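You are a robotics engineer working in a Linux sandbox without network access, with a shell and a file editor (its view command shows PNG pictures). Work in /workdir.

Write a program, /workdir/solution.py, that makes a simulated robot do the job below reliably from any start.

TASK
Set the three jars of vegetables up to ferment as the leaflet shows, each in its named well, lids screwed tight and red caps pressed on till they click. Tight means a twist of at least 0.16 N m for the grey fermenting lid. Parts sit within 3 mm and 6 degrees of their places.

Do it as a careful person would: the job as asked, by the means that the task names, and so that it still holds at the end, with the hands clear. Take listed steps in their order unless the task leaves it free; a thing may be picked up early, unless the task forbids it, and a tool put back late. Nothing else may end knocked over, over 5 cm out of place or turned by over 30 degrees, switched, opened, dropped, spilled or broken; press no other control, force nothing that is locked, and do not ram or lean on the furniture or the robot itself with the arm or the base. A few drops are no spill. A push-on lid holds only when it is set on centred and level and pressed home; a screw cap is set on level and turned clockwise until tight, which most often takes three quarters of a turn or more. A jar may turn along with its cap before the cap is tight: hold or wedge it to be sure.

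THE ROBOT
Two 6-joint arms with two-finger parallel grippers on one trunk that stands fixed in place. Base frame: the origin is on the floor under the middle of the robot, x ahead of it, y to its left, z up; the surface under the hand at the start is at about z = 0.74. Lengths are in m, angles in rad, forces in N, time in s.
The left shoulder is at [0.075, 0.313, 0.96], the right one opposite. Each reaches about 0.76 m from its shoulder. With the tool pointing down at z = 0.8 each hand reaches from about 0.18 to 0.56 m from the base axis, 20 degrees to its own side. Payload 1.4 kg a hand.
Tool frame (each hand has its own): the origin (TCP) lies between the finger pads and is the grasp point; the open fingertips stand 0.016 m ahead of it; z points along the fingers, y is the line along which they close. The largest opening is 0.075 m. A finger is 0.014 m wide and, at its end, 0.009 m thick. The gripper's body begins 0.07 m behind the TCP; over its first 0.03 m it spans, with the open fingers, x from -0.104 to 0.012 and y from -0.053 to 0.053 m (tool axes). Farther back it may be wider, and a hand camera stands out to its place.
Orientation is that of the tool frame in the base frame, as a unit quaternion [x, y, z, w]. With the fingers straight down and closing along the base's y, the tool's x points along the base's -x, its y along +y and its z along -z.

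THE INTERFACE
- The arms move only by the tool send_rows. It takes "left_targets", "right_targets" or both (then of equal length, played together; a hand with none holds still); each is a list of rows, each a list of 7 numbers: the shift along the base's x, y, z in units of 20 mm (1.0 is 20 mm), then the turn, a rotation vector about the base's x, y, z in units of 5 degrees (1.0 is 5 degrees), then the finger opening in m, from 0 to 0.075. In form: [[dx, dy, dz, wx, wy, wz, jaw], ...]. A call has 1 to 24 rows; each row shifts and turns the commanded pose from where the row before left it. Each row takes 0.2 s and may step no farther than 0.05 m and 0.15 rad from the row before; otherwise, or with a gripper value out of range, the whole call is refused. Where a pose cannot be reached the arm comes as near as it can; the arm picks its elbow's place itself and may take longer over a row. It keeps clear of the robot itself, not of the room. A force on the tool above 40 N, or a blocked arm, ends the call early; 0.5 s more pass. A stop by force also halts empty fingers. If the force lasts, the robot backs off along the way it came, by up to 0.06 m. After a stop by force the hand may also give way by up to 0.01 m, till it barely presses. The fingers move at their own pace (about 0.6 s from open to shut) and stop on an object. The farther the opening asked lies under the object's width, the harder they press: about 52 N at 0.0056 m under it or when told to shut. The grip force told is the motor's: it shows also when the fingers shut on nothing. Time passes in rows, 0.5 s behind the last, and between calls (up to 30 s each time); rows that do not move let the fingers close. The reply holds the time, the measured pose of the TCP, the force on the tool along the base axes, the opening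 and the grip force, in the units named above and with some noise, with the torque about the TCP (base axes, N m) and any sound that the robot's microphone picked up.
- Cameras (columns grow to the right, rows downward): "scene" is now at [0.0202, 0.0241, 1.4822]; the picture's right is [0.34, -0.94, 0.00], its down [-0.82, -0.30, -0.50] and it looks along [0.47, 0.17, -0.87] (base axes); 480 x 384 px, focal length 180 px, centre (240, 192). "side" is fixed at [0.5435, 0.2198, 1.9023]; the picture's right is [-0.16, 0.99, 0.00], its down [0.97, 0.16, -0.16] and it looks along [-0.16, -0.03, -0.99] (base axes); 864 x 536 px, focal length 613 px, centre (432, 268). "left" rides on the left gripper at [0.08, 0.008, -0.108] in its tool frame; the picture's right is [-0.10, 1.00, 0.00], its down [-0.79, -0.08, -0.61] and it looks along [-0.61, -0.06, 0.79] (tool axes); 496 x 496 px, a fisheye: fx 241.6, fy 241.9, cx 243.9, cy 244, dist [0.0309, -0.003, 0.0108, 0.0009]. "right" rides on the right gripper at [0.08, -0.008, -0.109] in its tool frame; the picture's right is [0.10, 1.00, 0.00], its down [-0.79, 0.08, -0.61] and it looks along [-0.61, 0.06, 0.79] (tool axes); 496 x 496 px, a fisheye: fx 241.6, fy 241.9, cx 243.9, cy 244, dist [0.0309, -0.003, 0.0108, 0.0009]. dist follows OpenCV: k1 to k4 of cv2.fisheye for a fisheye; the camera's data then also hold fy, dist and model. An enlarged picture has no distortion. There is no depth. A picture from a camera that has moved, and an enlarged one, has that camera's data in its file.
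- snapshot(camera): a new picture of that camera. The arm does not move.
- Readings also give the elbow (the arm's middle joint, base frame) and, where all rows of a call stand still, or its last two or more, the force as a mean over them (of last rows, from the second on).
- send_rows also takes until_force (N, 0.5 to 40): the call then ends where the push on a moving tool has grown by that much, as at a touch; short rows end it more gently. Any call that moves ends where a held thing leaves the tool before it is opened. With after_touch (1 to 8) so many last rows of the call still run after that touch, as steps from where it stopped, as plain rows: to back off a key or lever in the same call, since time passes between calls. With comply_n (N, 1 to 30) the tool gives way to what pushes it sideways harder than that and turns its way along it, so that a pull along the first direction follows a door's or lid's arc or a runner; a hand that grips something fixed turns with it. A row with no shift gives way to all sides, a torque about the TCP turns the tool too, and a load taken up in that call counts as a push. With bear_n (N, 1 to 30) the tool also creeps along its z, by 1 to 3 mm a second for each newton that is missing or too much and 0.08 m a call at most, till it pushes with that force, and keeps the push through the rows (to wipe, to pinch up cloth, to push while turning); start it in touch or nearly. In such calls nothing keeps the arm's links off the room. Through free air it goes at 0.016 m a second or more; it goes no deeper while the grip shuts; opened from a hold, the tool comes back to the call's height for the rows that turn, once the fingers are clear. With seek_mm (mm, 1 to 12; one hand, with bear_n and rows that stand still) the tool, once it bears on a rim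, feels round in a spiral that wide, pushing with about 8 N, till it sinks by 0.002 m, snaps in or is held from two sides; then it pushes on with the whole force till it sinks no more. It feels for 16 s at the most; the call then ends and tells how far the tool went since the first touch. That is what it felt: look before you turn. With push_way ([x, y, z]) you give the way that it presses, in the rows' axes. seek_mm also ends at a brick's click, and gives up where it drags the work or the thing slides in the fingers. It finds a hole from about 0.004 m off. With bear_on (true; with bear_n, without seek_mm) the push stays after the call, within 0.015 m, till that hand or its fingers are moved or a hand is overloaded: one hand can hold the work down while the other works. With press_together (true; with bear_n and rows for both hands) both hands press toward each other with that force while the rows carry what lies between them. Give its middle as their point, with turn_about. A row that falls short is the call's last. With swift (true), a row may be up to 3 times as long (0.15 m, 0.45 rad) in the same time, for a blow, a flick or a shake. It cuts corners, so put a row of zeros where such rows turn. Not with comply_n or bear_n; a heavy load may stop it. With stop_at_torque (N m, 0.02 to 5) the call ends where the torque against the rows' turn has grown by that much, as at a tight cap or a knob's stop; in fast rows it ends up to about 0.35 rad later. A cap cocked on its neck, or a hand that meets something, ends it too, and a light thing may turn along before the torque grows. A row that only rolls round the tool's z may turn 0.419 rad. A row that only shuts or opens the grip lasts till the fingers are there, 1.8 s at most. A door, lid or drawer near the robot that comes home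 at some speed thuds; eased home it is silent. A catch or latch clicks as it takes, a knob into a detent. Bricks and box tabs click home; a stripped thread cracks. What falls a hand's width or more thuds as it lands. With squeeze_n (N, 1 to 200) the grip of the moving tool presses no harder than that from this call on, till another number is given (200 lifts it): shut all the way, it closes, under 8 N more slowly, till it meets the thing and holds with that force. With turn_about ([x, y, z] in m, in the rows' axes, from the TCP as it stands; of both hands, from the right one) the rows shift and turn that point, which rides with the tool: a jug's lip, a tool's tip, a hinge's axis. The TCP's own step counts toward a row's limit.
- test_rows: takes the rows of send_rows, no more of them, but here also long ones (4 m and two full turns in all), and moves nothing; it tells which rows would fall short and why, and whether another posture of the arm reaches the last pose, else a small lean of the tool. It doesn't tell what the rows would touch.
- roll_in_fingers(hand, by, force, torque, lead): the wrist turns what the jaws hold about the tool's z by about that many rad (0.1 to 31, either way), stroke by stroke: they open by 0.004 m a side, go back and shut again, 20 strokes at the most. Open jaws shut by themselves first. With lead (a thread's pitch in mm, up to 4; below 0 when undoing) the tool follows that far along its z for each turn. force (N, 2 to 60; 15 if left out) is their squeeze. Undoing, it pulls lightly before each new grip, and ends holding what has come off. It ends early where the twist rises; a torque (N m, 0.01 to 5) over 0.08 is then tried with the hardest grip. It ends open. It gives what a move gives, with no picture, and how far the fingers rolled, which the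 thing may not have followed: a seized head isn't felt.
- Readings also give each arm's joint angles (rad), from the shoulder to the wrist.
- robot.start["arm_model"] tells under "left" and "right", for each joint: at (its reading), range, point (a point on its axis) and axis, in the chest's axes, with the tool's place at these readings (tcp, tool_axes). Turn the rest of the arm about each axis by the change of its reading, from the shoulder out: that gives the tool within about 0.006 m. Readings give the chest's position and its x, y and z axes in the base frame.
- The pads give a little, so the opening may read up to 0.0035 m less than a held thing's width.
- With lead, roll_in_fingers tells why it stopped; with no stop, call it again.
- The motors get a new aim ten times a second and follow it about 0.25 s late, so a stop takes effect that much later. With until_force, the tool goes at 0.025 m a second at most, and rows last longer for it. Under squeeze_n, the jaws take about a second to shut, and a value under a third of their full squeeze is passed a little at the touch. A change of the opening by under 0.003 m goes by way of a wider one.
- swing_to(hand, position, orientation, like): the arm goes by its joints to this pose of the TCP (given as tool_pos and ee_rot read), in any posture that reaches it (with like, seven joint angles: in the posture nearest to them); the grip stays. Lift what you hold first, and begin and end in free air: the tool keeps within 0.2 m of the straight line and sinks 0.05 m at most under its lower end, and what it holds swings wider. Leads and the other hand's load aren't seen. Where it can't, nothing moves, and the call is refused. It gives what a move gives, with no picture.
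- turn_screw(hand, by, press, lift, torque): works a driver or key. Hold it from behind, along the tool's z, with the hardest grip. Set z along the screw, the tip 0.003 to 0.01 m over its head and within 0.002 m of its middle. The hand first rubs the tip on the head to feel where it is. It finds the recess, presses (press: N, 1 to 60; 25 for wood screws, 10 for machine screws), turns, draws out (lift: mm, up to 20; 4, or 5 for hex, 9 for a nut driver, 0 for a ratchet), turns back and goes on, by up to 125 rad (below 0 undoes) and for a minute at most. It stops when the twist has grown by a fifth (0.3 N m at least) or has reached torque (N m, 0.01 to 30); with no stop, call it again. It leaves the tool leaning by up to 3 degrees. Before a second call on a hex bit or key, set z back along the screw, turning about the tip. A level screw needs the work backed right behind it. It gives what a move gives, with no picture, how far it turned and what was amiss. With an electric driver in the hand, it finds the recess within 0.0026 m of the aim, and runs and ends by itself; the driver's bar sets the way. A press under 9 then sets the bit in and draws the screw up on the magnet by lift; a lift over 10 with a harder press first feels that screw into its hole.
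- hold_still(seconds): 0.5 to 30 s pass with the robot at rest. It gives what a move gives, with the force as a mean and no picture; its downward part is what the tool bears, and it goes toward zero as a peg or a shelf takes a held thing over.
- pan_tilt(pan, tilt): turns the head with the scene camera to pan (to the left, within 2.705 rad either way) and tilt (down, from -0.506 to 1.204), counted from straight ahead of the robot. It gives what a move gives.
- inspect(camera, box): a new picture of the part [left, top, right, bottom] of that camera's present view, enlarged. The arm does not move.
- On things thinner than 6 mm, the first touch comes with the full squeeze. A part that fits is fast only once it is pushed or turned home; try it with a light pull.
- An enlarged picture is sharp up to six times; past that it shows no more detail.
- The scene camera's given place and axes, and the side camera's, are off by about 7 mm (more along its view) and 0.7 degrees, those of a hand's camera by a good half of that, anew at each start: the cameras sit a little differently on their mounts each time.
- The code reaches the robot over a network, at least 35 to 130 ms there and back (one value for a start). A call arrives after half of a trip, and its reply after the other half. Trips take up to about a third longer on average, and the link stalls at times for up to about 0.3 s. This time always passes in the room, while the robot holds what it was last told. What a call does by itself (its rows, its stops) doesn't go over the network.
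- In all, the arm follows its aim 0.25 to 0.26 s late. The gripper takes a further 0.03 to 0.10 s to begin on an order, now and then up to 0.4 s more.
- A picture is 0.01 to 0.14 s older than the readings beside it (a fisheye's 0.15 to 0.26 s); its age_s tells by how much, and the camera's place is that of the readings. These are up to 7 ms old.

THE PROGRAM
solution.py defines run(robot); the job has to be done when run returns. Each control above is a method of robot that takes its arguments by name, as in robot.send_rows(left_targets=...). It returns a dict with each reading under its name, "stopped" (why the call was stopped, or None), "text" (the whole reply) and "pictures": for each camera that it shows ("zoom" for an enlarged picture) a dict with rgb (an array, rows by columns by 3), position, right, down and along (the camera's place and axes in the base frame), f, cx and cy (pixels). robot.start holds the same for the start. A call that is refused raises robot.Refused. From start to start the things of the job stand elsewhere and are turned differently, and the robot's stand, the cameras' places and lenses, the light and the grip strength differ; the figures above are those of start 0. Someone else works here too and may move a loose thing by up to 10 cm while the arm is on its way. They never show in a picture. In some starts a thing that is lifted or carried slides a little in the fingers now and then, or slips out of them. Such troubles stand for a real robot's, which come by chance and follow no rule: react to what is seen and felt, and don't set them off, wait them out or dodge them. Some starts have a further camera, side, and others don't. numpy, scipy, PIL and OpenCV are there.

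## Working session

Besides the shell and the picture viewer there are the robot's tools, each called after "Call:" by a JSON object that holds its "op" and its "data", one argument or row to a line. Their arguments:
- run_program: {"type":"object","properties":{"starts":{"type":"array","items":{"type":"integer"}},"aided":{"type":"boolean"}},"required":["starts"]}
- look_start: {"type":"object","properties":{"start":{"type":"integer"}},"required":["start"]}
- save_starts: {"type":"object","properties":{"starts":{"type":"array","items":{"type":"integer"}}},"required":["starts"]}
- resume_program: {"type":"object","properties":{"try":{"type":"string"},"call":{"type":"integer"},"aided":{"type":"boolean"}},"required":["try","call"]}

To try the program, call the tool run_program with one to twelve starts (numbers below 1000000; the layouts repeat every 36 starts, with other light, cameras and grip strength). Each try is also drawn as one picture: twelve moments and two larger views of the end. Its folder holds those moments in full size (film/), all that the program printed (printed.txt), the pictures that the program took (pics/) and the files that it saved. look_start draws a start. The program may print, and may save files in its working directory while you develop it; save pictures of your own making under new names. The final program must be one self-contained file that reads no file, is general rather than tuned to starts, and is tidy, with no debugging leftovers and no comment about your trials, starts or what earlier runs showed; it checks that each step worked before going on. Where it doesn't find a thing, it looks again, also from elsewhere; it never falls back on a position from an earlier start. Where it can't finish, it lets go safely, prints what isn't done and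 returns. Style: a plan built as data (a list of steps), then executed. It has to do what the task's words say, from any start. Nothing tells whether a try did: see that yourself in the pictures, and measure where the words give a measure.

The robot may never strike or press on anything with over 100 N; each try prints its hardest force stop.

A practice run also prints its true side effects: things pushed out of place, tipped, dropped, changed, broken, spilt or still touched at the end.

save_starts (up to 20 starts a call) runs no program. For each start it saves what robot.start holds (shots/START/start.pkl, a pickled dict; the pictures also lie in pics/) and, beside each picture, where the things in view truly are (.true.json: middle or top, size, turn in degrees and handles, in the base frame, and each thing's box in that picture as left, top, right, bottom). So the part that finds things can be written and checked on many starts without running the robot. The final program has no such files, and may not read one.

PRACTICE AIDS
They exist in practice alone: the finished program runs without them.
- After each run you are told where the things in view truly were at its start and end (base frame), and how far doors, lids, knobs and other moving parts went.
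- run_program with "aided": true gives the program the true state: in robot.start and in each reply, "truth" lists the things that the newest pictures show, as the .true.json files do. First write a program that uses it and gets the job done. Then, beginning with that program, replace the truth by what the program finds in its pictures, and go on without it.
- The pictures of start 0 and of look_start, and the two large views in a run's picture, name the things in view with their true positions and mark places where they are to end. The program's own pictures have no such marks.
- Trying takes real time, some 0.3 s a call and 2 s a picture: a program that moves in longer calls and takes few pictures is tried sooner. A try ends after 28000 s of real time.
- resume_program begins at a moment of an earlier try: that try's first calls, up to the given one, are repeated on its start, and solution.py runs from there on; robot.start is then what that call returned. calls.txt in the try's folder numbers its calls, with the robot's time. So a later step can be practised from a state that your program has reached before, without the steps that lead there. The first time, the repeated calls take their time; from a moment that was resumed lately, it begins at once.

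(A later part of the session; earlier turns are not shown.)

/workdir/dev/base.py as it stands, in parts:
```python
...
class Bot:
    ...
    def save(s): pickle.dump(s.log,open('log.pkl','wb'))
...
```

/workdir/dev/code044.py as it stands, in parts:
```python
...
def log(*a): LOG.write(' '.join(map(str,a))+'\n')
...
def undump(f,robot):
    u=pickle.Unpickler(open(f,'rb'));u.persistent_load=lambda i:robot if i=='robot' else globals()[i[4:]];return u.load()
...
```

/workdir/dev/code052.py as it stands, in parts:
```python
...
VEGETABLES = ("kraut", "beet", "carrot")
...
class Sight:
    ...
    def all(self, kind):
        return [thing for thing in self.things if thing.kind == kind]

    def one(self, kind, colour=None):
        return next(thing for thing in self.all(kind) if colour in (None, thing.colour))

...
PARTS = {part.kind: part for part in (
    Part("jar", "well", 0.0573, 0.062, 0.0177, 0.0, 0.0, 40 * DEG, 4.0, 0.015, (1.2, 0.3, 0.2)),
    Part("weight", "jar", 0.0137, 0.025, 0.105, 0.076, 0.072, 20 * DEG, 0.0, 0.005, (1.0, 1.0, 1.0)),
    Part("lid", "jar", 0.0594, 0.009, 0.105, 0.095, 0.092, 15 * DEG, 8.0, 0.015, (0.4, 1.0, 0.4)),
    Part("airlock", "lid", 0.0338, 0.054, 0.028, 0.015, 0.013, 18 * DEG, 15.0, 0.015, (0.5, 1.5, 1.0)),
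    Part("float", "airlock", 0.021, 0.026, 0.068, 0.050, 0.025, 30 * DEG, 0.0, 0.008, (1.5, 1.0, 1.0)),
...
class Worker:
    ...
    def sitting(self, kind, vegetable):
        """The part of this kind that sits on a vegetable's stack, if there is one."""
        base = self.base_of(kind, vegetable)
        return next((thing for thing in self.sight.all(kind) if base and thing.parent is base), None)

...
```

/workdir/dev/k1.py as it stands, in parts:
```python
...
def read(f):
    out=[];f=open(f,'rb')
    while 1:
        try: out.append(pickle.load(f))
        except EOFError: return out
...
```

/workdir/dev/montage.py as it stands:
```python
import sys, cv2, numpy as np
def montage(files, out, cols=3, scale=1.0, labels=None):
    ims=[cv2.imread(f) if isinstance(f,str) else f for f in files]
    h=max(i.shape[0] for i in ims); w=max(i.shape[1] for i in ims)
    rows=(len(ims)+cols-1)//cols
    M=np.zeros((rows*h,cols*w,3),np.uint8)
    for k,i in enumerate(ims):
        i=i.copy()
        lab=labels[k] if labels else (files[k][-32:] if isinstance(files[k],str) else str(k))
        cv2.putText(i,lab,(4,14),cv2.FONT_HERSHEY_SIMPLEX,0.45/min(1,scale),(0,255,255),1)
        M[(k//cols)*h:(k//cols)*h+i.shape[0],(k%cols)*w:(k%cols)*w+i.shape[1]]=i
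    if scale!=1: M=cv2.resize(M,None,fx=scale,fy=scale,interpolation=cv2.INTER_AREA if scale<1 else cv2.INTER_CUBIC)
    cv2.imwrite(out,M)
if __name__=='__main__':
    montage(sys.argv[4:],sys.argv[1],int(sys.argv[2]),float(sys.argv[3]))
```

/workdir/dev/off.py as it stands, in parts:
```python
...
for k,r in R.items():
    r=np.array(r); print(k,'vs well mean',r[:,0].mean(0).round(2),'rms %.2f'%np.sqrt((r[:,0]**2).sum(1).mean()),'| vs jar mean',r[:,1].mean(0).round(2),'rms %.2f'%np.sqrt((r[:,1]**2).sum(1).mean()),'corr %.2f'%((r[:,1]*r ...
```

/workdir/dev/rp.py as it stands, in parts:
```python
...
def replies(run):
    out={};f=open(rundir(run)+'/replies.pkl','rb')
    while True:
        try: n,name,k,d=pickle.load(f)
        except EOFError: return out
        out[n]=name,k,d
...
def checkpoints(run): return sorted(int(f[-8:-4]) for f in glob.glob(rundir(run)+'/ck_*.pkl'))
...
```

```bash
cd /workdir/dev && cat harness.py; cat src/30_belief.py; cat rp.py
```

```text
# ======================= dev harness
import os,sys,time,traceback,pickle
np.set_printoptions(precision=4,suppress=True,linewidth=170)
LOG=sys.stdout;DATA=None;T0=time.time();WRITE_OV=True
def log(*a): LOG.write(' '.join(map(str,a))+'\n')
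def f1(v,k=1e3): return '['+' '.join('%.1f'%(x*k) for x in np.ravel(v))+']'
def canvas(v,scale=1,gamma=1): return cv2.resize((255*(v.image[:,:,::-1]/255)**gamma).astype(np.uint8),None,fx=scale,fy=scale,interpolation=cv2.INTER_CUBIC)
def dots(im,px,scale=1,col=(0,255,0),r=.8):
    for x,y in (px+.5)*scale-.5:
        if abs(x)<5000 and abs(y)<5000: cv2.circle(im,(int(x*16),int(y*16)),int(16*r),col,-1,cv2.LINE_AA,4)
    return im
class Counter:
    def __init__(s,robot,n=0): s.robot=robot;s.start=robot.start;s.Refused=robot.Refused;s.n=n;s.truth={};s.last=None
    def __getattr__(s,n):
        if n.startswith('__'): raise AttributeError(n)
        def f(**k):
            r=getattr(s.robot,n)(**k);s.n+=1;s.last=r
            if r.get('truth') and r.get('pictures'): s.truth=r['truth']
            if DATA:
                d=dict(r);d['pictures']={c:{a:b for a,b in p.items() if a!='rgb'} for c,p in r.get('pictures',{}).items()}
                pickle.dump((s.n,n,k,d),DATA);DATA.flush()
            for line in r.get('text','').split('\n'):
                if any(w in line.lower() for w in('sound','click','thud','crack','heard','stopped','short','reach','left the')): log('   TEXT',s.n,line[:300])
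            return r
        return f
OWN={}
class Pick(pickle.Pickler):
    def persistent_id(s,o):
        if isinstance(o,Counter): return 'robot'
        if isinstance(o,type) and o.__module__==Counter.__module__ and o.__name__ in globals(): return 'cls '+o.__name__
    def reducer_override(s,o):
        if isinstance(o,View): return (object.__new__,(View,),{k:v for k,v in o.__dict__.items() if k in('focal','centre','fisheye','told','size')})
        if type(o).__module__==Counter.__module__ and isinstance(o,Exception): return (type(o),(str(o),))
        return NotImplemented
def dump(o,f): Pick(open(f,'wb')).dump(o)
def undump(f,robot):
    u=pickle.Unpickler(open(f,'rb'));u.persistent_load=lambda i:robot if i=='robot' else globals()[i[4:]];return u.load()
def overlay(S,look,scale=1,only=None):
    im=canvas(look.view,scale,.8);m=cv2.resize(look.view.open,None,fx=scale,fy=scale)<128;im[m]=im[m]*.75;P=S.placed()
    for t,F in P:
        if (only and t not in only) or t.kind in('rack','leaflet') and only: continue
        r=S.visible_outline(look,t.shape,F,[e for e in P if e[0] is not t])[0]
        if len(r): dots(im,look.view.project(look.local(carry(F,r[::2,:3]))),scale,r=.6)
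    return im
def wrap(cls,name):
    def deco(f):
        old=getattr(cls,name);setattr(cls,name,lambda s,*a,**k:f(old,s,*a,**k))
    return deco
NOTE=[]
@wrap(Sight,'absorb')
def _(old,s,look,seen,slopes,fit,*a):
    NOTE.append(fit);return old(s,look,seen,slopes,fit,*a)
def true_of(s,t):
    c=[x for x in (s.robot.truth or []) if x['name'].split()[-1]==t.kind and norm(np.array(x['centre'])-t.middle)<.03]
    return min(c,key=lambda x:norm(np.array(x['centre'])-t.middle)) if c else None
@wrap(Sight,'observe')
def _(old,s,look,things):
    out=[];m=s.measure
    def meas(look,t,placed):
        NOTE.clear();v=m(look,t,placed)
        if v is not None:
            e=f'{t.kind[:3]}:'+('MISS' if not v else '%.2f'%NOTE[-1].share)
            if v and (len(things)<5 or norm(NOTE[-1].twist[:3])>.003): e+=f1(t.frame[:3,:3]@NOTE[-1].twist[:3])
            out.append(e)
        elif len(things)<5: out.append(f'{t.kind[:3]}:none')
        return v
    s.measure=meas
    try: v=old(s,look,things)
    finally: del s.measure
    tr=''
    if len(things)<5:
        for t in things:
            x=t.is_known() and true_of(s,t)
            if x: tr+=f" {t.kind[:3]}{'*' if t.in_hand() else ''}-true{f1(t.middle-x['centre'])} lean {lean(t.frame)/DEG:.1f}/{x['tilt']}"
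    log(f'  look {s.robot.n}',' '.join(out),tr)
    if WRITE_OV: cv2.imwrite(f'ov/{s.robot.n:04d}.jpg',overlay(s,look,1,things if len(things)<5 else None))
    return v
@wrap(Sight,'lose')
def _(old,s,t):
    if t.known: log('  LOSE',t.kind,f1(t.middle))
    return old(s,t)
@wrap(Sight,'adopt')
def _(old,s,look,t):
    old(s,look,t);x=true_of(s,t);log('  FOUND',t.kind,f1(t.middle),'lean %.0f'%(lean(t.frame)/DEG),f1(t.frame[:3,2],1),'share %.2f'%NOTE[-1].share,x and f1(t.middle-x['centre']))
@wrap(Sight,'survey')
def _(old,s):
    old(s);log('  SURVEY missing',[t.kind for t in s.things if not t.known])
@wrap(Arm,'drive')
def _(old,s,path,free=True,press=0.):
    try: old(s,path,free,press)
    finally:
        T=chain(s.side,np.array([path[-1],s.joints]))[2];r=s.reply;h=''
        if s.held and not free:
            x=tru_(s.robot,s.held);h=f' foot {s.held.frame[2,3]*1e3:.1f} true {x}'
            if s.held.kind=='lid': h+=' jar %s'%(tru_(s.robot,s.held,'jar',.08),)
        log(f"  drv {s.robot.n} {s.side[0]} n{len(path)} at{f1(s.frame[:3,3])} miss{f1((T[1]-T[0])[:3,3])} F{f1(r[s.side+'_wrist_force'],1)} Tz {s.felt()[1][2]:.2f} w {s.opening*1e3:.1f}",'' if free else f'p{np.max(press):.0f}',h)
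def tru_(robot,thing,kind=None,d=.03):
    c=[x for x in (robot.last or {}).get('truth') or [] if x['name'].split()[-1]==(kind or thing.kind) and norm(np.array(x['centre'])-thing.middle)<d]
    c.sort(key=lambda x:norm(np.array(x['centre'])-thing.middle))
    return c and ' '.join('%.0f'%v for v in (*np.array(c[0]['centre'])*1e3,c[0]['yaw'],c[0]['tilt']))
@wrap(Arm,'grip')
def _(old,s,*a,**k):
    p=s.frame;r=old(s,*a,**k);log(f"  grip {s.robot.n} {a} -> {s.opening*1e3:.1f} f {s.reply[s.side+'_finger_force']} moved{f1((s.frame-p)[:3,3])}");return r
@wrap(Worker,'pick')
def _(old,s,m):
    z=m.grasp[:3,2];log(f'PICK {m.thing.kind} {m.arm.side} at{f1(m.thing.middle)} cost {m.cost:.2f} tilt {np.arccos(-z[2])/DEG:.0f} short {m.part.short} place {m.place is not None and (f1(m.place[:3,3]),f1(m.place[:3,2],1))}');return old(s,m)
@wrap(Worker,'attempt')
def _(old,s,step):
    if DATA: dump((s,PLAN),f'ck_{s.robot.n:04d}.pkl')
    log(f"STEP {step} {'(recover)' if s.trouble else ''} try {step.tries} call {s.robot.n} cpu {time.process_time():.0f} wall {time.time()-T0:.0f}")
    return old(s,step)
for _n in('fit','recover','look_round','make_room'):
    @wrap(Worker,_n)
    def _(old,s,*a):
        try: return old(s,*a)
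        except Exception as e:
            log('TROUBLE',repr(e),'at',[f'{f.name}:{f.lineno}' for f in traceback.extract_tb(e.__traceback__) if f.name not in('_','<lambda>')])
            if not isinstance(e,Trouble): log(traceback.format_exc())
            raise
def report(W):
    S=W.sight
    for v in VEGETABLES:
        o=[]
        for k in PARTS:
            t=W.sitting(k,v)
            if t:
                x,b=true_of(S,t),true_of(S,t.parent);r=inverse(t.parent.frame)@t.frame
                o.append(f"{k} est{f1(r[:3,3]-PARTS[k].seat*UP)}"+(f" true{f1(np.array(x['centre'])-b['centre'])} t{x['tilt']}" if x and b else ''))
        log('END',v,' | '.join(o))
def run(robot):
    global LOG,DATA,PLAN
    LOG=open('log.txt','w',buffering=1);DATA=open('replies.pkl','wb');os.makedirs('ov',exist_ok=True)
    d=dict(robot.start);pickle.dump(d,open('start.pkl','wb'))
    import builtins;globals()['print']=lambda *a,**k:log('PRINT',*a)
    PLAN,worker=make_plan(),Worker(Counter(robot))
    PLAN=PLAN_FILTER(PLAN)
    try:
        HOOK(worker)
        while step:=worker.next_step(PLAN):
            worker.attempt(step)
            if time.time()-T0>WALL_LIMIT: log('WALL LIMIT');break
        worker.finish()
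    except BaseException: log(traceback.format_exc());builtins.print('CRASH')
    dump((worker,PLAN),f'ck_{worker.robot.n:04d}.pkl');report(worker)
    undone=[str(step) for step in PLAN if step.kind and not worker.is_done(step)]
    log('UNDONE',undone,'calls',worker.robot.n,f'cpu {time.process_time():.0f} wall {time.time()-T0:.0f}');builtins.print('undone',len(undone))
PLAN_FILTER=lambda p:p
HOOK=lambda w:None
WALL_LIMIT=6000
@wrap(Worker,'hand_over')
def _(old,s,m):
    log('HANDOVER',m.thing.kind);r=old(s,m);log('HANDED');return r
@wrap(Planner,'meeting')
def _(old,s,a,b):
    fr,gr=old(s,a,b);log('  MEET',f1(fr[:3,3]),f1(fr[:3,2],1),'taker',f1(tilt_and_heading(gr),1/DEG),'giver',f1(tilt_and_heading(inverse(a.held.frame)@a.frame),1/DEG));return fr,gr
@wrap(Sight,'rests_otherwise')
def _(old,s,side,t):
    o=[];m=s.fit_resting
    def fr(look,t,F,others):
        f=m(look,t,F,others);o.append((len(f.points)*(f.share-.25)*norm(look.local(F[:3,3]))/.2,lean(F)/DEG,f.share));return f
    s.fit_resting=fr
    try: r=old(s,side,t)
    finally: del s.fit_resting
    best={}
    for e in sorted(o[1:]): best[round(e[1])]=e
    x=true_of(s,t);log(f'  RESTS {s.robot.n}',t.kind,r,'now %.0f@%.0f/%.2f'%o[0],'|',' '.join('%.0f@%.0f/%.2f'%e for e in best.values()),'true tilt',x and x['tilt']);return r
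@wrap(Worker,'drag')
def _(old,s,m):
    z=m.grasp[:3,2];log(f'DRAG {m.thing.kind} {m.arm.side} at{f1(m.thing.middle)} cost {m.cost:.2f} way {f1((m.place-m.thing.frame)[:3,3])}');r=old(s,m);log('DRAGGED to',f1(m.thing.middle));return r
# ---------------------------------------------------------------------------- what is known

class Belief:
    """One Gaussian over all small unknowns: errors of arms and cameras, places of things."""

    SIZE = 320

    def __init__(self):
        self.mean, self.cov, self.used = np.zeros(self.SIZE), np.zeros((self.SIZE, self.SIZE)), 0

    def add(self, spread):
        part = slice(self.used, self.used + len(spread))
        self.used = part.stop
        self.loosen(part, spread, keep=0.0)
        return part

    def loosen(self, part, spread, keep=1.0):
        """Keeps a share of what is known of a part, and adds this spread to it."""
        self.mean[part] *= keep
        self.cov[part] *= keep
        self.cov[:, part] *= keep
        self.cov[part, part] += np.diag(np.square(spread))

    def spread(self, slopes):
        return slopes @ self.cov @ slopes.T

    def absorb(self, slopes, information, pull):
        """Takes in a measurement of slopes @ error, given as an information matrix and vector."""
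        shared = self.cov @ slopes.T
        gain = shared @ np.linalg.inv(np.eye(len(pull)) + information @ slopes @ shared)
        self.mean += gain @ pull
        self.cov -= gain @ information @ shared.T
        self.cov = (self.cov + self.cov.T) / 2

    def join(self, located, part):
        """Appends a part's small shift and turn to a (pose, slopes) pair."""
        frame, slopes = located[0] @ nudge(self.mean[part]), located[1].copy()
        slopes[:, part] += adjoint(frame)
        return frame, slopes


def fixed(frame):
    return frame, np.zeros((6, Belief.SIZE))


def shifted(located, frame):
    return located[0] @ frame, located[1]


def relative(located, base):
    """Pose of one frame in another, and the slopes of its twist in its own axes."""
    return inverse(base[0]) @ located[0], adjoint(inverse(located[0])) @ (located[1] - base[1])


def spreads(across, up, tilt, twirl=0.0):
    """Spread of a pose, from mm and degrees."""
    return np.array([across * MM, across * MM, up * MM, tilt * DEG, tilt * DEG, twirl * DEG])


class Thing:
    """Something on the table, on another thing or in a hand."""

    def __init__(self, belief, kind, colour=None):
        self.belief, self.kind, self.colour, self.shape = belief, kind, colour or kind, SHAPES[kind]
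        self.part = belief.add(np.zeros(6))
        self.parent, self.pivot, self.rest = None, np.eye(4), np.eye(4)
        self.known, self.home, self.play = False, False, np.zeros(6)
        self.last_seen, self.match, self.strayed = np.zeros(3), 1.0, False
        self.conviction = 1.04    # how much better another stance must fit before it is believed

    def put(self, parent, seat, spread, play, pivot=None):
        """Takes it to be at seat in the parent's frame, to within spread, or play if it is disturbed.

        Both are about pivot, in that frame's axes.
        """
        self.parent, self.known, self.home, self.play = parent, True, False, play
        self.pivot = pose(seat[:3, 3] if pivot is None else pivot)
        self.rest = inverse(self.pivot) @ seat
        self.belief.loosen(self.part, spread, keep=0.0)

    def locate(self):
        base = self.parent.locate() if self.parent else fixed(np.eye(4))
        return shifted(self.belief.join(shifted(base, self.pivot), self.part), self.rest)

    @property
    def frame(self):
        return self.locate()[0]

    @property
    def middle(self):
        return (self.frame @ [0, 0, self.shape.height / 2, 1])[:3]

    def is_known(self):
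        return self.known and (not isinstance(self.parent, Thing) or self.parent.is_known())

    def in_hand(self):
        return isinstance(self.parent, ArmModel)

    def is_loose(self):
        return self.known and self.parent is None and not self.shape.prism


class ArmModel:
    """Where a hand and its camera truly are, given the motors' readings."""

    WANDER, FOOT_SPREAD = spreads(1.2, 1.2, 0.25, 0.25), spreads(8, 8, 0.6)
    USUAL_LEVERS = np.array([0.0, 0.42, 0.26, 0.03, 0.0, 0.0])

    def __init__(self, belief, side, start):
        self.belief, self.side = belief, side
        self.offsets = belief.add(np.full(6, 0.045))
        self.flex = belief.add([0.0, 0.04, 0.06, 0.06, 0.06, 0.0])
        self.foot = belief.add(self.FOOT_SPREAD)
        self.wander = belief.add(self.WANDER)
        self.mount = belief.add(spreads(4, 9, 0.4, 0.4))
        self.camera_in_tool = inverse(self.read_tool(start)) @ View(start["pictures"][side]).told
        self.joints = solve_joints(side, self.read_tool(start))
        self.opening = start[side + "_grip_width"]

    def read_tool(self, reply):
        axes = Rotation.from_quat(reply[self.side + "_ee_rot"]).as_matrix()
        return pose(reply[self.side + "_tool_pos"], axes)

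    def follow(self, told_tool):
        """Takes a new reading; what the model leaves out changes with the way gone."""
        joints = solve_joints(self.side, told_tool)
        keep = np.exp(-norm(joints - self.joints))
        self.belief.loosen(self.wander, self.WANDER * np.sqrt(1 - keep ** 2), keep)
        self.joints = joints

    def levers(self, joints):
        """The lever of the hand's weight about each joint, less the usual one."""
        points, axes, tool = chain(self.side, joints)
        mass = (tool @ [-0.04, 0, -0.1, 1])[..., None, :3]
        return (axes * np.cross(UP, mass - points)).sum(-1) - self.USUAL_LEVERS

    def bent(self, joints):
        return self.belief.mean[self.offsets] + self.belief.mean[self.flex] * self.levers(joints)

    def foot_error(self):
        foot = pose(ARM_FOOT[self.side])
        return shifted(self.belief.join(fixed(foot), self.foot), inverse(foot))

    def links_at(self, joints):
        """True joint points and tool pose for these readings."""
        foot = self.foot_error()[0]
        points, _, tool = chain(self.side, joints + self.bent(joints))
        return carry(foot, points), foot @ tool @ nudge(self.belief.mean[self.wander])

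    def joints_for(self, tool):
        """Readings at which the tool truly has this pose."""
        plain = inverse(self.foot_error()[0]) @ tool @ inverse(nudge(self.belief.mean[self.wander]))
        true = solve_joints(self.side, plain)
        joints = true - self.bent(true - self.bent(true - self.belief.mean[self.offsets]))
        joints[..., 2] = np.where(true[..., 2] < FOREARM_BEND + 0.1, 0.0, joints[..., 2])
        return joints

    def locate(self, joints=None):
        joints = self.joints if joints is None else joints
        foot, slopes = self.foot_error()
        points, axes, tool = chain(self.side, joints + self.bent(joints))
        slopes[:, self.offsets] = adjoint(foot) @ np.c_[np.cross(points, axes), axes].T
        slopes[:, self.flex] = slopes[:, self.offsets] * self.levers(joints)
        return self.belief.join((foot @ tool, slopes), self.wander)

    def locate_camera(self):
        return self.belief.join(shifted(self.locate(), self.camera_in_tool), self.mount)

    @property
    def frame(self):
        return self.locate()[0]


"""offline: load sources + harness, replay a run from a checkpoint"""
import glob,os,json,pickle,types
os.environ.setdefault('OMP_NUM_THREADS','1')
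for _f in [os.environ['CODE']] if 'CODE' in os.environ else sorted(glob.glob('/workdir/dev/src/*.py'))+['/workdir/dev/harness.py']: exec(compile(open(_f).read(),_f,'exec'))
from montage import montage
WRITE_OV=False
class Refused(Exception): pass
class End(BaseException): pass
def rundir(r): return glob.glob(f'/workdir/runs/{r}')[0] if not r.startswith('/') else r
def replies(run):
    out={};f=open(rundir(run)+'/replies.pkl','rb')
    while True:
        try: n,name,k,d=pickle.load(f)
        except EOFError: return out
        out[n]=name,k,d
def picfiles(run,R=None):
    R=R or replies(run);fs=sorted((f for f in glob.glob(rundir(run)+'/pics/*.png') if '/000_' not in f),key=lambda f:int(f.split('/')[-1].split('_')[0]))
    ns=[n for n in R if R[n][0] in('snapshot','inspect')];assert len(fs)==len(ns),(len(fs),len(ns));return dict(zip(ns,fs))
class Replay:
    Refused=Refused
    def __init__(s,run,n=0,until=10**9): s.run=rundir(run);s.start=pickle.load(open(s.run+'/start.pkl','rb'));s.R=replies(run);s.n=n;s.until=until;s.files=picfiles(run,s.R)
    def reply(s,n):
        name,k,d=s.R[n];d=dict(d);d['pictures']={c:dict(p,rgb=cv2.imread(s.files[n])[:,:,::-1].copy()) for c,p in d['pictures'].items() if name in('snapshot','inspect')};return d
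    def __getattr__(s,name):
        if name.startswith('__'): raise AttributeError(name)
        def f(**k):
            if s.n>=s.until or s.n+1 not in s.R: raise End('end')
            if s.R[s.n+1][0]!=name: raise End(f'diverged at {s.n+1}: {name} vs {s.R[s.n+1][0]}')
            s.n+=1;return s.reply(s.n)
        return f
def checkpoints(run): return sorted(int(f[-8:-4]) for f in glob.glob(rundir(run)+'/ck_*.pkl'))
def restore(run,n,until=10**9):
    return undump(f'{rundir(run)}/ck_{n:04d}.pkl',Counter(Replay(run,n,until),n))
def replay(run,until,frm=None,quiet=False):
    """worker just before call until+1"""
    global LOG
    n=max(c for c in checkpoints(run) if c<=(until-1 if frm is None else frm));W,plan=restore(run,n,until);old=LOG
    if quiet: LOG=open(os.devnull,'w')
    try:
        while step:=W.next_step(plan): W.attempt(step)
    except End as e:
        if str(e)!='end': print(e)
    LOG=old;return W
_restore=restore
def restore(*a,**k):
    W,plan=_restore(*a,**k)
    for t in W.sight.things:
        t.shape=SHAPES[t.kind]
        if not hasattr(t,'strayed'): t.strayed=not t.known and bool(t.last_seen.any())
    W.sight.mirages=[m for m in W.sight.mirages if not isinstance(m[0],str)]
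    return W,plan
```

```bash
cd /workdir && grep -l "END.*true" runs/*/log.txt | wc -l; grep -H "END.*true" runs/*/log.txt | tail -12 | cut -c1-420; echo; grep -h "^END" runs/044_*/log.txt | head -12 | cut -c1-260
```

```text
83
runs/036_start9/log.txt:END kraut jar est[-0.1 1.5 0.9] | weight est[-0.7 0.2 -0.7] true[-1.0 1.0 35.0] t0 | lid est[0.2 0.3 -0.2] true[0.0 0.0 54.0] t0 | airlock est[-0.1 0.3 -0.1] true[0.0 0.0 33.0] t0 | float est[-1.1 1.2 0.7] true[-1.0 1.0 6.0] t0 | cap est[0.2 -0.1 0.4] true[0.0 0.0 31.0] t0
runs/036_start9/log.txt:END beet jar est[-1.4 1.1 0.9] | weight est[-0.9 0.6 0.4] true[0.0 1.0 35.0] t0 | lid est[-0.0 0.2 -0.3] true[0.0 0.0 54.0] t0 | airlock est[0.1 0.1 -0.3] true[0.0 0.0 33.0] t0 | float est[-0.1 0.4 0.6] true[0.0 0.0 6.0] t0 | cap est[0.0 0.3 0.7]
runs/036_start9/log.txt:END carrot jar est[-0.1 -1.0 0.9] | weight est[-0.5 0.1 -1.0] true[0.0 1.0 35.0] t0 | lid est[-0.2 0.1 -0.3]
runs/036_start94/log.txt:END kraut jar est[0.1 0.3 0.8] | weight est[0.1 0.5 -0.2] true[0.0 1.0 35.0] t0 | lid est[-0.1 0.2 -0.2] | airlock est[0.1 -0.4 -0.3] | float est[0.8 -0.2 0.3] true[0.0 -1.0 6.0] t0 | cap est[0.1 0.1 0.6]
runs/036_start94/log.txt:END beet jar est[-0.3 -0.0 0.6] | weight est[-0.5 0.3 0.1] true[0.0 1.0 35.0] t0 | lid est[-0.1 0.1 -0.3] true[0.0 0.0 54.0] t0 | airlock est[-0.3 0.1 -0.0] true[0.0 0.0 33.0] t0 | float est[-0.3 -0.6 0.3] true[-1.0 0.0 6.0] t0 | cap est[-0.2 0.3 0.3]
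runs/036_start94/log.txt:END carrot jar est[2.1 2.0 0.5] | weight est[-0.7 -1.0 -0.2] true[-2.0 -1.0 35.0] t0 | lid est[-0.1 0.1 -0.6] true[0.0 0.0 54.0] t0 | airlock est[-0.3 0.0 -0.1] true[0.0 0.0 33.0] t0 | float est[0.7 -0.2 0.4] true[0.0 0.0 6.0] t0 | cap est[-0.1 0.1 0.4] true[0.0 0.0 31.0] t0
runs/042_start403/log.txt:END beet jar est[-1.4 1.3 0.6] | weight est[-0.1 -0.4 -0.7] true[0.0 0.0 35.0] t0 | lid est[-0.1 0.1 -0.2] true[0.0 0.0 54.0] t0 | airlock est[0.1 0.2 -0.1] true[0.0 0.0 33.0] t0 | float est[0.7 0.4 0.4] true[1.0 0.0 6.0] t0 | cap est[-0.2 0.0 0.7] true[0.0 0.0 31.0] t0
runs/042_start404/log.txt:END beet jar est[-1.2 1.3 0.5] | weight est[0.3 -0.0 0.1] true[0.0 0.0 35.0] t0 | lid est[-0.1 0.1 -0.2] true[0.0 0.0 54.0] t0 | airlock est[0.0 0.0 -0.2] true[0.0 0.0 33.0] t0 | float est[1.7 -1.1 0.7] true[2.0 -1.0 6.0] t0 | cap est[-0.0 0.1 0.4] true[0.0 0.0 31.0] t0
runs/042_start407/log.txt:END beet jar est[-0.6 0.5 0.5] | weight est[-0.9 0.4 0.4] true[0.0 1.0 35.0] t0 | lid est[-0.3 -0.1 0.0] true[0.0 0.0 54.0] t0 | airlock est[-0.2 -0.0 -0.5] true[0.0 0.0 33.0] t0 | float est[0.5 -0.7 0.6] true[1.0 -1.0 6.0] t0 | cap est[-0.0 0.0 0.8] true[0.0 0.0 31.0] t0
runs/042_start410/log.txt:END beet jar est[0.0 0.2 0.4] | weight est[0.2 0.3 0.7] true[-1.0 0.0 35.0] t0 | lid est[-0.2 0.1 -0.3] | airlock est[0.0 0.1 -0.3] | float est[0.0 -0.5 0.7] true[1.0 0.0 6.0] t0 | cap est[-0.1 0.0 0.6]
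runs/042_start413/log.txt:END beet jar est[-0.0 1.6 0.6] | weight est[0.2 0.1 1.0] true[0.0 1.0 35.0] t0 | lid est[0.0 0.1 -0.2] true[0.0 0.0 54.0] t0 | airlock est[0.3 -0.1 -0.4] true[0.0 0.0 33.0] t0 | float est[-0.6 -0.1 0.1] true[-1.0 0.0 6.0] t0 | cap est[-0.2 -0.3 0.7]
runs/042_start414/log.txt:END beet jar est[-1.7 0.4 0.6] | weight est[-0.6 0.5 -0.4] true[0.0 0.0 35.0] t0 | lid est[-0.2 -0.0 -0.4] | airlock est[-0.2 0.0 -0.1] | float est[1.5 -0.2 1.1] true[2.0 -1.0 6.0] t0 | cap est[0.1 0.0 0.1]

END kraut jar est[1.2 -0.1 0.7] | weight est[-0.6 -0.3 -0.7] | lid est[-0.2 -0.1 -0.7] | airlock est[-0.2 -0.2 -0.3] | float est[0.6 -0.1 0.6] | cap est[0.1 0.1 0.2]
END beet jar est[-1.9 1.6 0.8] | weight est[-0.8 0.3 0.0] | lid est[0.1 0.2 -0.4] | airlock est[-0.0 -0.0 -0.5] | float est[-0.8 0.6 0.4] | cap est[-0.3 0.2 0.1]
END carrot jar est[-0.8 -0.4 0.8] | weight est[-0.7 0.1 -0.7] | lid est[-0.3 0.1 -0.2] | airlock est[-0.2 -0.1 -0.1] | float est[1.8 0.0 -0.1] | cap est[-0.3 0.5 0.2]
END kraut jar est[-1.1 0.2 0.7] | weight est[-0.8 0.1 -0.1] | lid est[0.0 0.0 -0.3] | airlock est[-0.1 -0.0 -0.5] | float est[1.6 0.2 0.4] | cap est[0.1 0.1 0.1]
END beet jar est[-1.0 0.8 0.9] | weight est[-0.8 0.5 0.4] | lid est[0.1 0.3 -0.3] | airlock est[-0.1 0.3 -0.4] | float est[1.6 -0.5 0.3] | cap est[-0.3 0.2 0.3]
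END carrot jar est[-1.1 0.9 0.9] | weight est[0.1 -1.0 -0.2] | lid est[-0.3 0.2 -0.4] | airlock est[0.2 0.1 -0.1] | float est[1.0 0.3 0.1] | cap est[0.1 0.3 0.0]
END kraut jar est[-0.8 -1.0 0.4] | weight est[0.2 -0.4 -0.2] | lid est[-0.1 0.1 -0.5] | airlock est[-0.1 0.1 -0.7] | float est[1.3 0.6 0.7] | cap est[-0.3 0.2 0.5]
END beet jar est[0.7 1.4 0.5] | weight est[-1.0 0.3 0.8] | lid est[-0.1 -0.0 -0.2] | airlock est[0.3 -0.1 -0.2] | float est[1.3 -0.0 0.1] | cap est[-0.1 0.3 0.6]
END carrot jar est[-1.1 -1.1 0.8] | weight est[0.6 -0.5 -0.3] | lid est[-0.2 -0.1 -0.3] | airlock est[-0.1 -0.1 -0.4] | float est[-0.7 -0.1 0.2] | cap est[0.0 -0.1 0.3]
END kraut jar est[-1.2 1.5 0.7] | weight est[-0.7 0.2 -0.4] | lid est[-0.2 -0.0 -0.3] | airlock est[-0.2 0.1 -0.3] | float est[-0.5 1.4 1.4] | cap est[0.1 0.1 0.0]
END beet jar est[1.8 0.7 0.7] | weight est[-0.4 0.2 0.1] | lid est[-0.2 0.0 -0.1] | airlock est[-0.1 -0.2 -0.3] | float est[-0.7 -0.1 0.2] | cap est[-0.0 -0.0 0.0]
END carrot jar est[-1.4 0.8 0.7] | weight est[1.0 -0.1 0.4] | lid est[0.1 0.2 -0.3]
```

```bash
cd /workdir/dev && sed -n 1,260p src/40_sight.py
```

```text
# ---------------------------------------------------------------------------- seeing

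def blueness(tones):
    return tones[..., 1] - tones[..., 0]


class Look:
    """A picture, the way to locate its camera, and the colour that the table has in it."""

    def __init__(self, view, locate, table_tone):
        self.view, self.locate, self.table_tone, self.colours = view, locate, table_tone, {}

    def local(self, points):
        return carry(inverse(self.locate()[0]), points)

    def coloured(self, colour):
        """How much each pixel has this colour, from 0 to 1."""
        if colour not in self.colours:
            vivid = norm(COLOURS[colour][:2])
            leeway = [0.07 + 0.17 * vivid, 0.07 + 0.17 * vivid, 0.24 + 0.3 * min(vivid, 0.6)]
            apart = (self.view.tone - self.table_tone - COLOURS[colour]) / leeway
            self.colours[colour] = np.exp(-0.5 * (apart ** 2).sum(-1)).astype(np.float32)
        return self.colours[colour]

    def likeness(self, colour, points):
        """How much the picture has this colour at these points of the room."""
        return sample(self.coloured(colour), self.view.project(self.local(points)))

    def contrast(self, colour, points):
        """How much more the picture has this colour just inside the hull of these points of the room than just outside."""
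        hull = cv2.convexHull(self.view.project(self.local(points)).round().astype(np.int32))
        inside = cv2.fillConvexPoly(np.zeros_like(self.view.open), hull, 1)
        band = cv2.polylines(np.zeros_like(inside), [hull], True, 1, 12) & self.view.open
        inner, outer = ((self.coloured(colour)[band * side > 0] ** 0.3).sum() for side in (inside, 1 - inside))
        return 2 * (inner - outer) / max(band.sum(), 1)


@dataclass
class Fit:
    twist: np.ndarray
    information: np.ndarray
    pull: np.ndarray
    share: float
    points: np.ndarray
    likeness: float = 0.0


def doubt_in(thing, fit):
    """How many times less than usual a fit is to be trusted; rack and leaflet are modelled roughly."""
    return (1 if fit.share > 0.65 else 3) * (5 if thing.kind in ("rack", "leaflet") else 1)


class Sight:
    """Finds the things with the head's and the hands' cameras and keeps track of them."""

    FURNITURE = ("leaflet", "stand", "rack")
    PARTS = ("jar", "cap", "float", "weight", "lid", "airlock")
    HEAD_SPREAD = spreads(7, 14, 0.7, 0.7)
    SLIDE_SPREAD = np.r_[np.array([2.5, 1.0, 2.5]) * MM, np.array([2.0, 4.0, 2.0]) * DEG]

    def __init__(self, robot, belief, arms):
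        self.robot, self.belief, self.arms = robot, belief, arms
        self.head = belief.add(self.HEAD_SPREAD)
        self.lens = {name: View(robot.start["pictures"][name]) for name in ("scene", *arms)}
        self.tones, self.table, self.aimed, self.mirages = {}, None, set(), []
        self.things = [Thing(belief, kind) for kind in self.FURNITURE]
        self.things += [Thing(belief, kind, name) for kind in ("well", "jar") for name in VEGETABLES]
        self.things += [Thing(belief, kind) for kind in self.PARTS[1:] for _ in VEGETABLES]

    def all(self, kind):
        return [thing for thing in self.things if thing.kind == kind]

    def one(self, kind, colour=None):
        return next(thing for thing in self.all(kind) if colour in (None, thing.colour))

    def placed(self):
        """The things whose place is known, with their poses."""
        return [(thing, thing.frame) for thing in self.things if thing.is_known()]

    def lose(self, thing):
        """Forgets where a thing is, and with it all that sat on it."""
        for other in self.things:
            if other.parent is thing:
                self.lose(other)
        thing.last_seen, thing.known, thing.parent, thing.home, thing.strayed = thing.middle, False, None, False, True

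    def inside_table(self, points):
        """How far points lie inside the table's edges."""
        sides = unit(np.roll(self.table, -1, 0) - self.table)
        offsets = points[..., None, :2] - self.table
        return (sides[:, 0] * offsets[..., 1] - sides[:, 1] * offsets[..., 0]).min(-1)

    def table_points(self, step, margin=0.0):
        low, high = self.table.min(0), self.table.max(0)
        points = grid(np.arange(low[0], high[0], step), np.arange(low[1], high[1], step), [TABLE_Z])
        return points[self.inside_table(points) > margin]

    def cells(self, across, along, overlap=0.06):
        """The corners of the table's parts, when it is divided so; they overlap by that share."""
        sides = sorted((self.table[1] - self.table[0], self.table[3] - self.table[0]), key=norm)
        sides = np.array(sides) / [[across], [along]]
        cells = grid(range(across), range(along))[:, None] + grid(*[[-overlap, 1 + overlap]] * 2)
        return np.insert(self.table[0] + cells @ sides, 2, TABLE_Z, axis=-1)

    def onto_furniture(self, points):
        """Points of the table, lifted onto the stand or the rack where they lie under one."""
        for thing, frame in self.placed():
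            if thing.kind in ("stand", "rack"):
                under = shape_distance(thing.shape, carry(inverse(frame), points + 0.008 * UP)) < 0
                points = points + under[:, None] * thing.shape.height * UP
        return points

    # ---- taking pictures

    def take(self, camera, box=None):
        if box is None:
            view = View(self.robot.snapshot(camera=camera)["pictures"][camera])
            self.lens[camera] = view
        else:
            view = View(self.robot.inspect(camera=camera, box=[float(edge) for edge in box])["pictures"]["zoom"])
        if camera == "scene":
            look = Look(view, lambda: self.belief.join(fixed(view.told), self.head), None)
        else:
            arm = self.arms[camera]
            arm.follow(view.told @ inverse(arm.camera_in_tool))
            look = Look(view, arm.locate_camera, None)
        if self.table is None:
            self.table = self.find_table(look)
        points = look.local(self.table_points(0.012))
        tones = sample(view.tone, view.project(points))[view.shows(points)]
        least = blueness(self.tones[camera]) - 0.15 if camera in self.tones else -1.0
        tones = tones[(tones[:, 2] > 3.9) & (blueness(tones) > least)]
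        if len(tones) > 40:
            self.tones[camera] = np.median(tones[blueness(tones) > np.percentile(blueness(tones), 80) - 0.06], 0)
        look.table_tone = self.tones.get(camera, self.tones.get("scene"))
        if look.table_tone is None:
            raise Trouble("the table is not in view")
        return look

    def box_round(self, camera, points, least):
        """A box of the camera's shape round these points of its frame, at least that many pixels high."""
        lens = self.lens[camera]
        pixels = lens.project(points)
        shape = lens.size / lens.size[1]
        half = shape * min(max((np.ptp(pixels, axis=0) / shape).max(), least), 0.75 * lens.size[1]) / 2
        middle = np.clip((pixels.min(0) + pixels.max(0)) / 2, half, lens.size - half)
        return np.r_[middle - half, middle + half]

    @staticmethod
    def find_table(look):
        """Corners of the table, the bluest patch of its size, counter-clockwise."""
        blue = cv2.GaussianBlur(blueness(look.view.tone), (0, 0), 0.7)
        xs, ys = span(0.7, 0.01), span(1.3, 0.01)
        cells, size = grid(xs, ys, [0.0]), (TABLE_SIZE / 0.01).round().astype(int)
        level, best = None, (-np.inf, None)
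        for frame in pose([0.55, 0.2, TABLE_Z]) @ spin(span(25 * DEG, 1 * DEG)):
            points = look.local(carry(frame, cells))
            shown, values = look.view.shows(points), sample(blue, look.view.project(points))
            level = np.percentile(values[shown], 92) - 0.15 if level is None else level
            votes = (((values - level) / 0.08).clip(-1, 1) * shown).reshape(len(xs), len(ys))
            score = cv2.boxFilter(votes, -1, size[::-1].tolist(), borderType=cv2.BORDER_CONSTANT)
            best = max(best, (score.max(), frame @ pose(cells[score.argmax()])), key=lambda choice: choice[0])
        if best[0] < 0:
            raise Trouble("the table is not in view")
        return carry(best[1], np.c_[[(-1, -1), (1, -1), (1, 1), (-1, 1)] * TABLE_SIZE / 2, np.zeros(4)])[:, :2]

    # ---- measuring things that are roughly known

    def unhidden(self, look, points, others):
        """Which of these points of the room the picture shows, given the other things."""
        camera = look.locate()[0]
        shown = look.view.shows(carry(inverse(camera), points))
        middle, eye = points.mean(0), camera[:3, 3]
        reach, way = norm(points - middle, axis=1).max() + 0.11, unit(eye - middle)
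        for other, frame in others:
            if other.shape.prism or norm(np.cross(frame[:3, 3] - middle, way)) < reach:
                local = carry(inverse(frame), np.r_[points, [eye]])
                shown &= ~hidden_by(other.shape, local[:-1], local[-1])
        return shown

    @staticmethod
    def is_veiled(look, thing, others):
        """Whether a thing is seen through the wall of a clear one, other than its own base."""
        ray = np.linspace(thing.middle, look.locate()[0][:3, 3], 60)
        return any(shape_distance(other.shape, carry(inverse(frame), ray)).min() < 0.003 for other, frame in others
                   if other.kind in ("jar", "airlock") and other is not thing.parent and not thing.shape.prism)

    def visible_outline(self, look, shape, frame, others):
        """The rows of a shape's outline that show with it at this pose, and their share of all."""
        eye = (inverse(frame) @ look.locate()[0])[:3, 3]
        rows = outline(shape, eye, 2.5 * norm(eye) / look.view.focal[0])
        shown = self.unhidden(look, carry(frame, rows[:, :3]), others)
        return rows[shown], shown.mean()

    def fit(self, look, thing, frame, prior, others):
        """Fits a thing's outline, starting from this pose in the room."""
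        camera = look.locate()[0]
        seen = inverse(camera) @ frame
        rows = self.visible_outline(look, thing.shape, frame, others)[0]
        twist = search_outline(look.view, seen, rows, prior) if len(rows) >= 10 else np.zeros(6)
        fit = Fit(*fit_outline(look.view, seen, lambda at: self.visible_outline(look, thing.shape, camera @ at, others)[0],
                               twist, prior, (2.0, 1.3, 1.0)))
        if thing.shape.dye and not (thing.known and thing.parent):
            points = carry(frame @ nudge(fit.twist), np.array(thing.shape.dye) * MM)
            likeness = look.likeness(thing.colour, points)[self.unhidden(look, points, others)]
            if len(likeness) > 3:
                fit.likeness = likeness.mean()
                fit.share *= min((0.65 if thing.known else 0.4) + 2 * fit.likeness, 1.0)
        return fit

    def absorb(self, look, seen, slopes, fit, doubt=1.0):
        """Takes a fit in, no firmer than the outline's model deserves."""
        points = carry(seen, fit.points)
        middle, size = points.mean(0), norm(points.std(0))
        blur = doubt * np.hypot(0.3 * norm(middle) / look.view.focal[0], 0.12 * MM)
        floor = np.diag([blur ** 2] * 3 + [(1.5 * blur / size) ** 2] * 3)
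        floor[:3, :3] += np.outer(middle, middle) * (0.7 * blur / size) ** 2
        about = adjoint(inverse(seen) @ pose(middle))
        damping = np.linalg.inv(np.eye(6) + fit.information @ about @ floor @ about.T)
        self.belief.absorb(slopes, damping @ fit.information, damping @ fit.pull)

    def measure(self, look, thing, placed):
        """Whether a thing is where it is thought to be, or close by; None if the picture cannot tell."""
        others = [entry for entry in placed if entry[0] is not thing]
        frame = thing.frame
        seen, slopes = relative(thing.locate(), look.locate())
        rows, showing = self.visible_outline(look, thing.shape, frame, others)
        if len(rows) < 16 or (showing < 0.3 and not thing.shape.prism):
            return None
        fit = self.fit(look, thing, frame, self.belief.spread(slopes), others)
        if fit.share < 0.7 and showing > 0.5:
            play = slopes[:, thing.part] * thing.play
            wider = self.fit(look, thing, frame, self.belief.spread(slopes) + play @ play.T, others)
            if wider.share > max(fit.share + 0.15, 0.6):
                self.belief.loosen(thing.part, thing.play)
                fit = wider
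        thing.match = fit.share
        if fit.share < 0.45:
            plain = showing > 0.7 and len(rows) > 30 and not self.is_veiled(look, thing, others)
            return False if plain and fit.share * fit.likeness < 0.15 else None
        self.absorb(look, seen, slopes, fit, doubt_in(thing, fit))
        return True

    def register(self, look, placed):
        """Lays the outlines of all things on the picture at once, where the camera's place is too vague."""
        outlines = {}
        for thing, frame in placed:
            if thing.kind not in ("rack", "leaflet") and not thing.in_hand():
                rows = self.visible_outline(look, thing.shape, frame, [entry for entry in placed if entry[0] is not thing])[0]
                outlines[thing] = np.c_[carry(frame, rows[:, :3]), rows[:, 3:] @ frame[:3, :3].T]
        world = np.concatenate([np.zeros((0, 6)), *outlines.values()])
        if len(world) < 60 or sum(len(rows) > 10 for rows in outlines.values()) < 2:
            return
        frame, moves = max(outlines, key=lambda thing: len(outlines[thing]) * (thing.kind != "stand")).locate()
        moves = np.r_[(adjoint(pose(-frame[:3, 3])) @ moves)[:3], 0 * moves[3:]]
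        seen, slopes = relative((np.eye(4), moves), look.locate())
        prior, flow = self.belief.spread(slopes), look.view.flow(seen, world[::10, :3])
        if np.einsum("nij,jk,nik->", flow, prior, flow) / len(flow) < 6 ** 2:
            return
        twist = search_outline(look.view, seen, world, prior)
```

```bash
cd /workdir/dev && cat > w29.py <<'E'
# true jar offsets in the well by stage, and the estimate's error (aided runs)
import sys
exec(open('rp.py').read())
runs=[d for d in sorted(glob.glob('/workdir/runs/0[34]*')) if os.path.exists(d+'/log.txt') and 'true[' in open(d+'/log.txt').read() and d.split('/')[-1][:3]>='028']
rows=[]
for d in runs:
    try:
        R=replies(d); cks=checkpoints(d)
        if len(R)<450: continue
        def truth_after(n):
            seen={}
            for m in range(n,max(n-40,0),-1):
                r=R[m][2]
                if r.get('truth') and r.get('pictures'):
                    for x in r['truth']:
                        if 'jar' in x['name']: seen.setdefault(x['name'].split()[0],x)
            return seen
        stage={}
        for n in cks:
            W,plan=undump(f'{d}/ck_{n:04d}.pkl',None)
            S=W.sight
            for v in VEGETABLES:
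                k=[k for k in PARTS if W.sitting(k,v) and W.sitting(k,v).home]
                if k and (v,k[-1]) not in stage:
                    T=truth_after(n)
                    if v in T and 'fermenting' in T:
                        well=S.one('well',v).frame;st=S.one('stand').frame
                        tw=np.array(T['fermenting']['centre'])+(well-st)[:3,3]
                        jar=W.sitting('jar',v)
                        stage[v,k[-1]]=((np.array(T[v]['centre'])-tw)[:2]*1e3,(jar.middle-well[:3,3])[:2]*1e3,T[v]['yaw'])
        for v in VEGETABLES:
            if all((v,k) in stage for k in PARTS): rows.append([np.r_[stage[v,k][0],stage[v,k][1],stage[v,k][2]] for k in PARTS])
    except Exception as e: print(d,repr(e)[:80])
rows=np.array(rows);np.save('/tmp/stages.npy',rows);print(len(rows))
rms=lambda a:np.sqrt((a**2).sum(-1).mean())
for i,k in enumerate(PARTS):
    t,e=rows[:,i,:2],rows[:,i,2:4]
    print(k,'true mean',t.mean(0).round(2),'rms %.2f'%rms(t),'est-true mean',(e-t).mean(0).round(2),'rms %.2f'%rms(e-t),'moved rms %.2f'%rms(t-rows[:,max(i-1,0),:2]),'turned',np.percentile(abs((rows[:,i,4]-rows[:,max(i-1,0),4]+180)%360-180),[50,90]))
E
time python w29.py
```

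```text
86
jar true mean [-0.41  0.44] rms 1.70 est-true mean [ 0.62 -0.23] rms 1.11 moved rms 0.00 turned [0. 0.]
weight true mean [-0.29  0.38] rms 1.64 est-true mean [0.19 0.  ] rms 0.93 moved rms 0.71 turned [0. 2.]
lid true mean [-0.39  0.77] rms 1.85 est-true mean [-0.24  0.07] rms 1.16 moved rms 1.92 turned [26. 51.]
airlock true mean [-0.36  0.85] rms 1.86 est-true mean [-0.01  0.02] rms 0.87 moved rms 0.48 turned [0. 0.]
float true mean [-0.33  0.85] rms 1.83 est-true mean [-0.02 -0.  ] rms 0.89 moved rms 0.23 turned [0. 0.]
cap true mean [-0.32  0.86] rms 1.81 est-true mean [-0.03 -0.04] rms 0.86 moved rms 0.27 turned [0. 0.]
real	0m5.629s
user	0m4.478s
sys	0m0.410s
```

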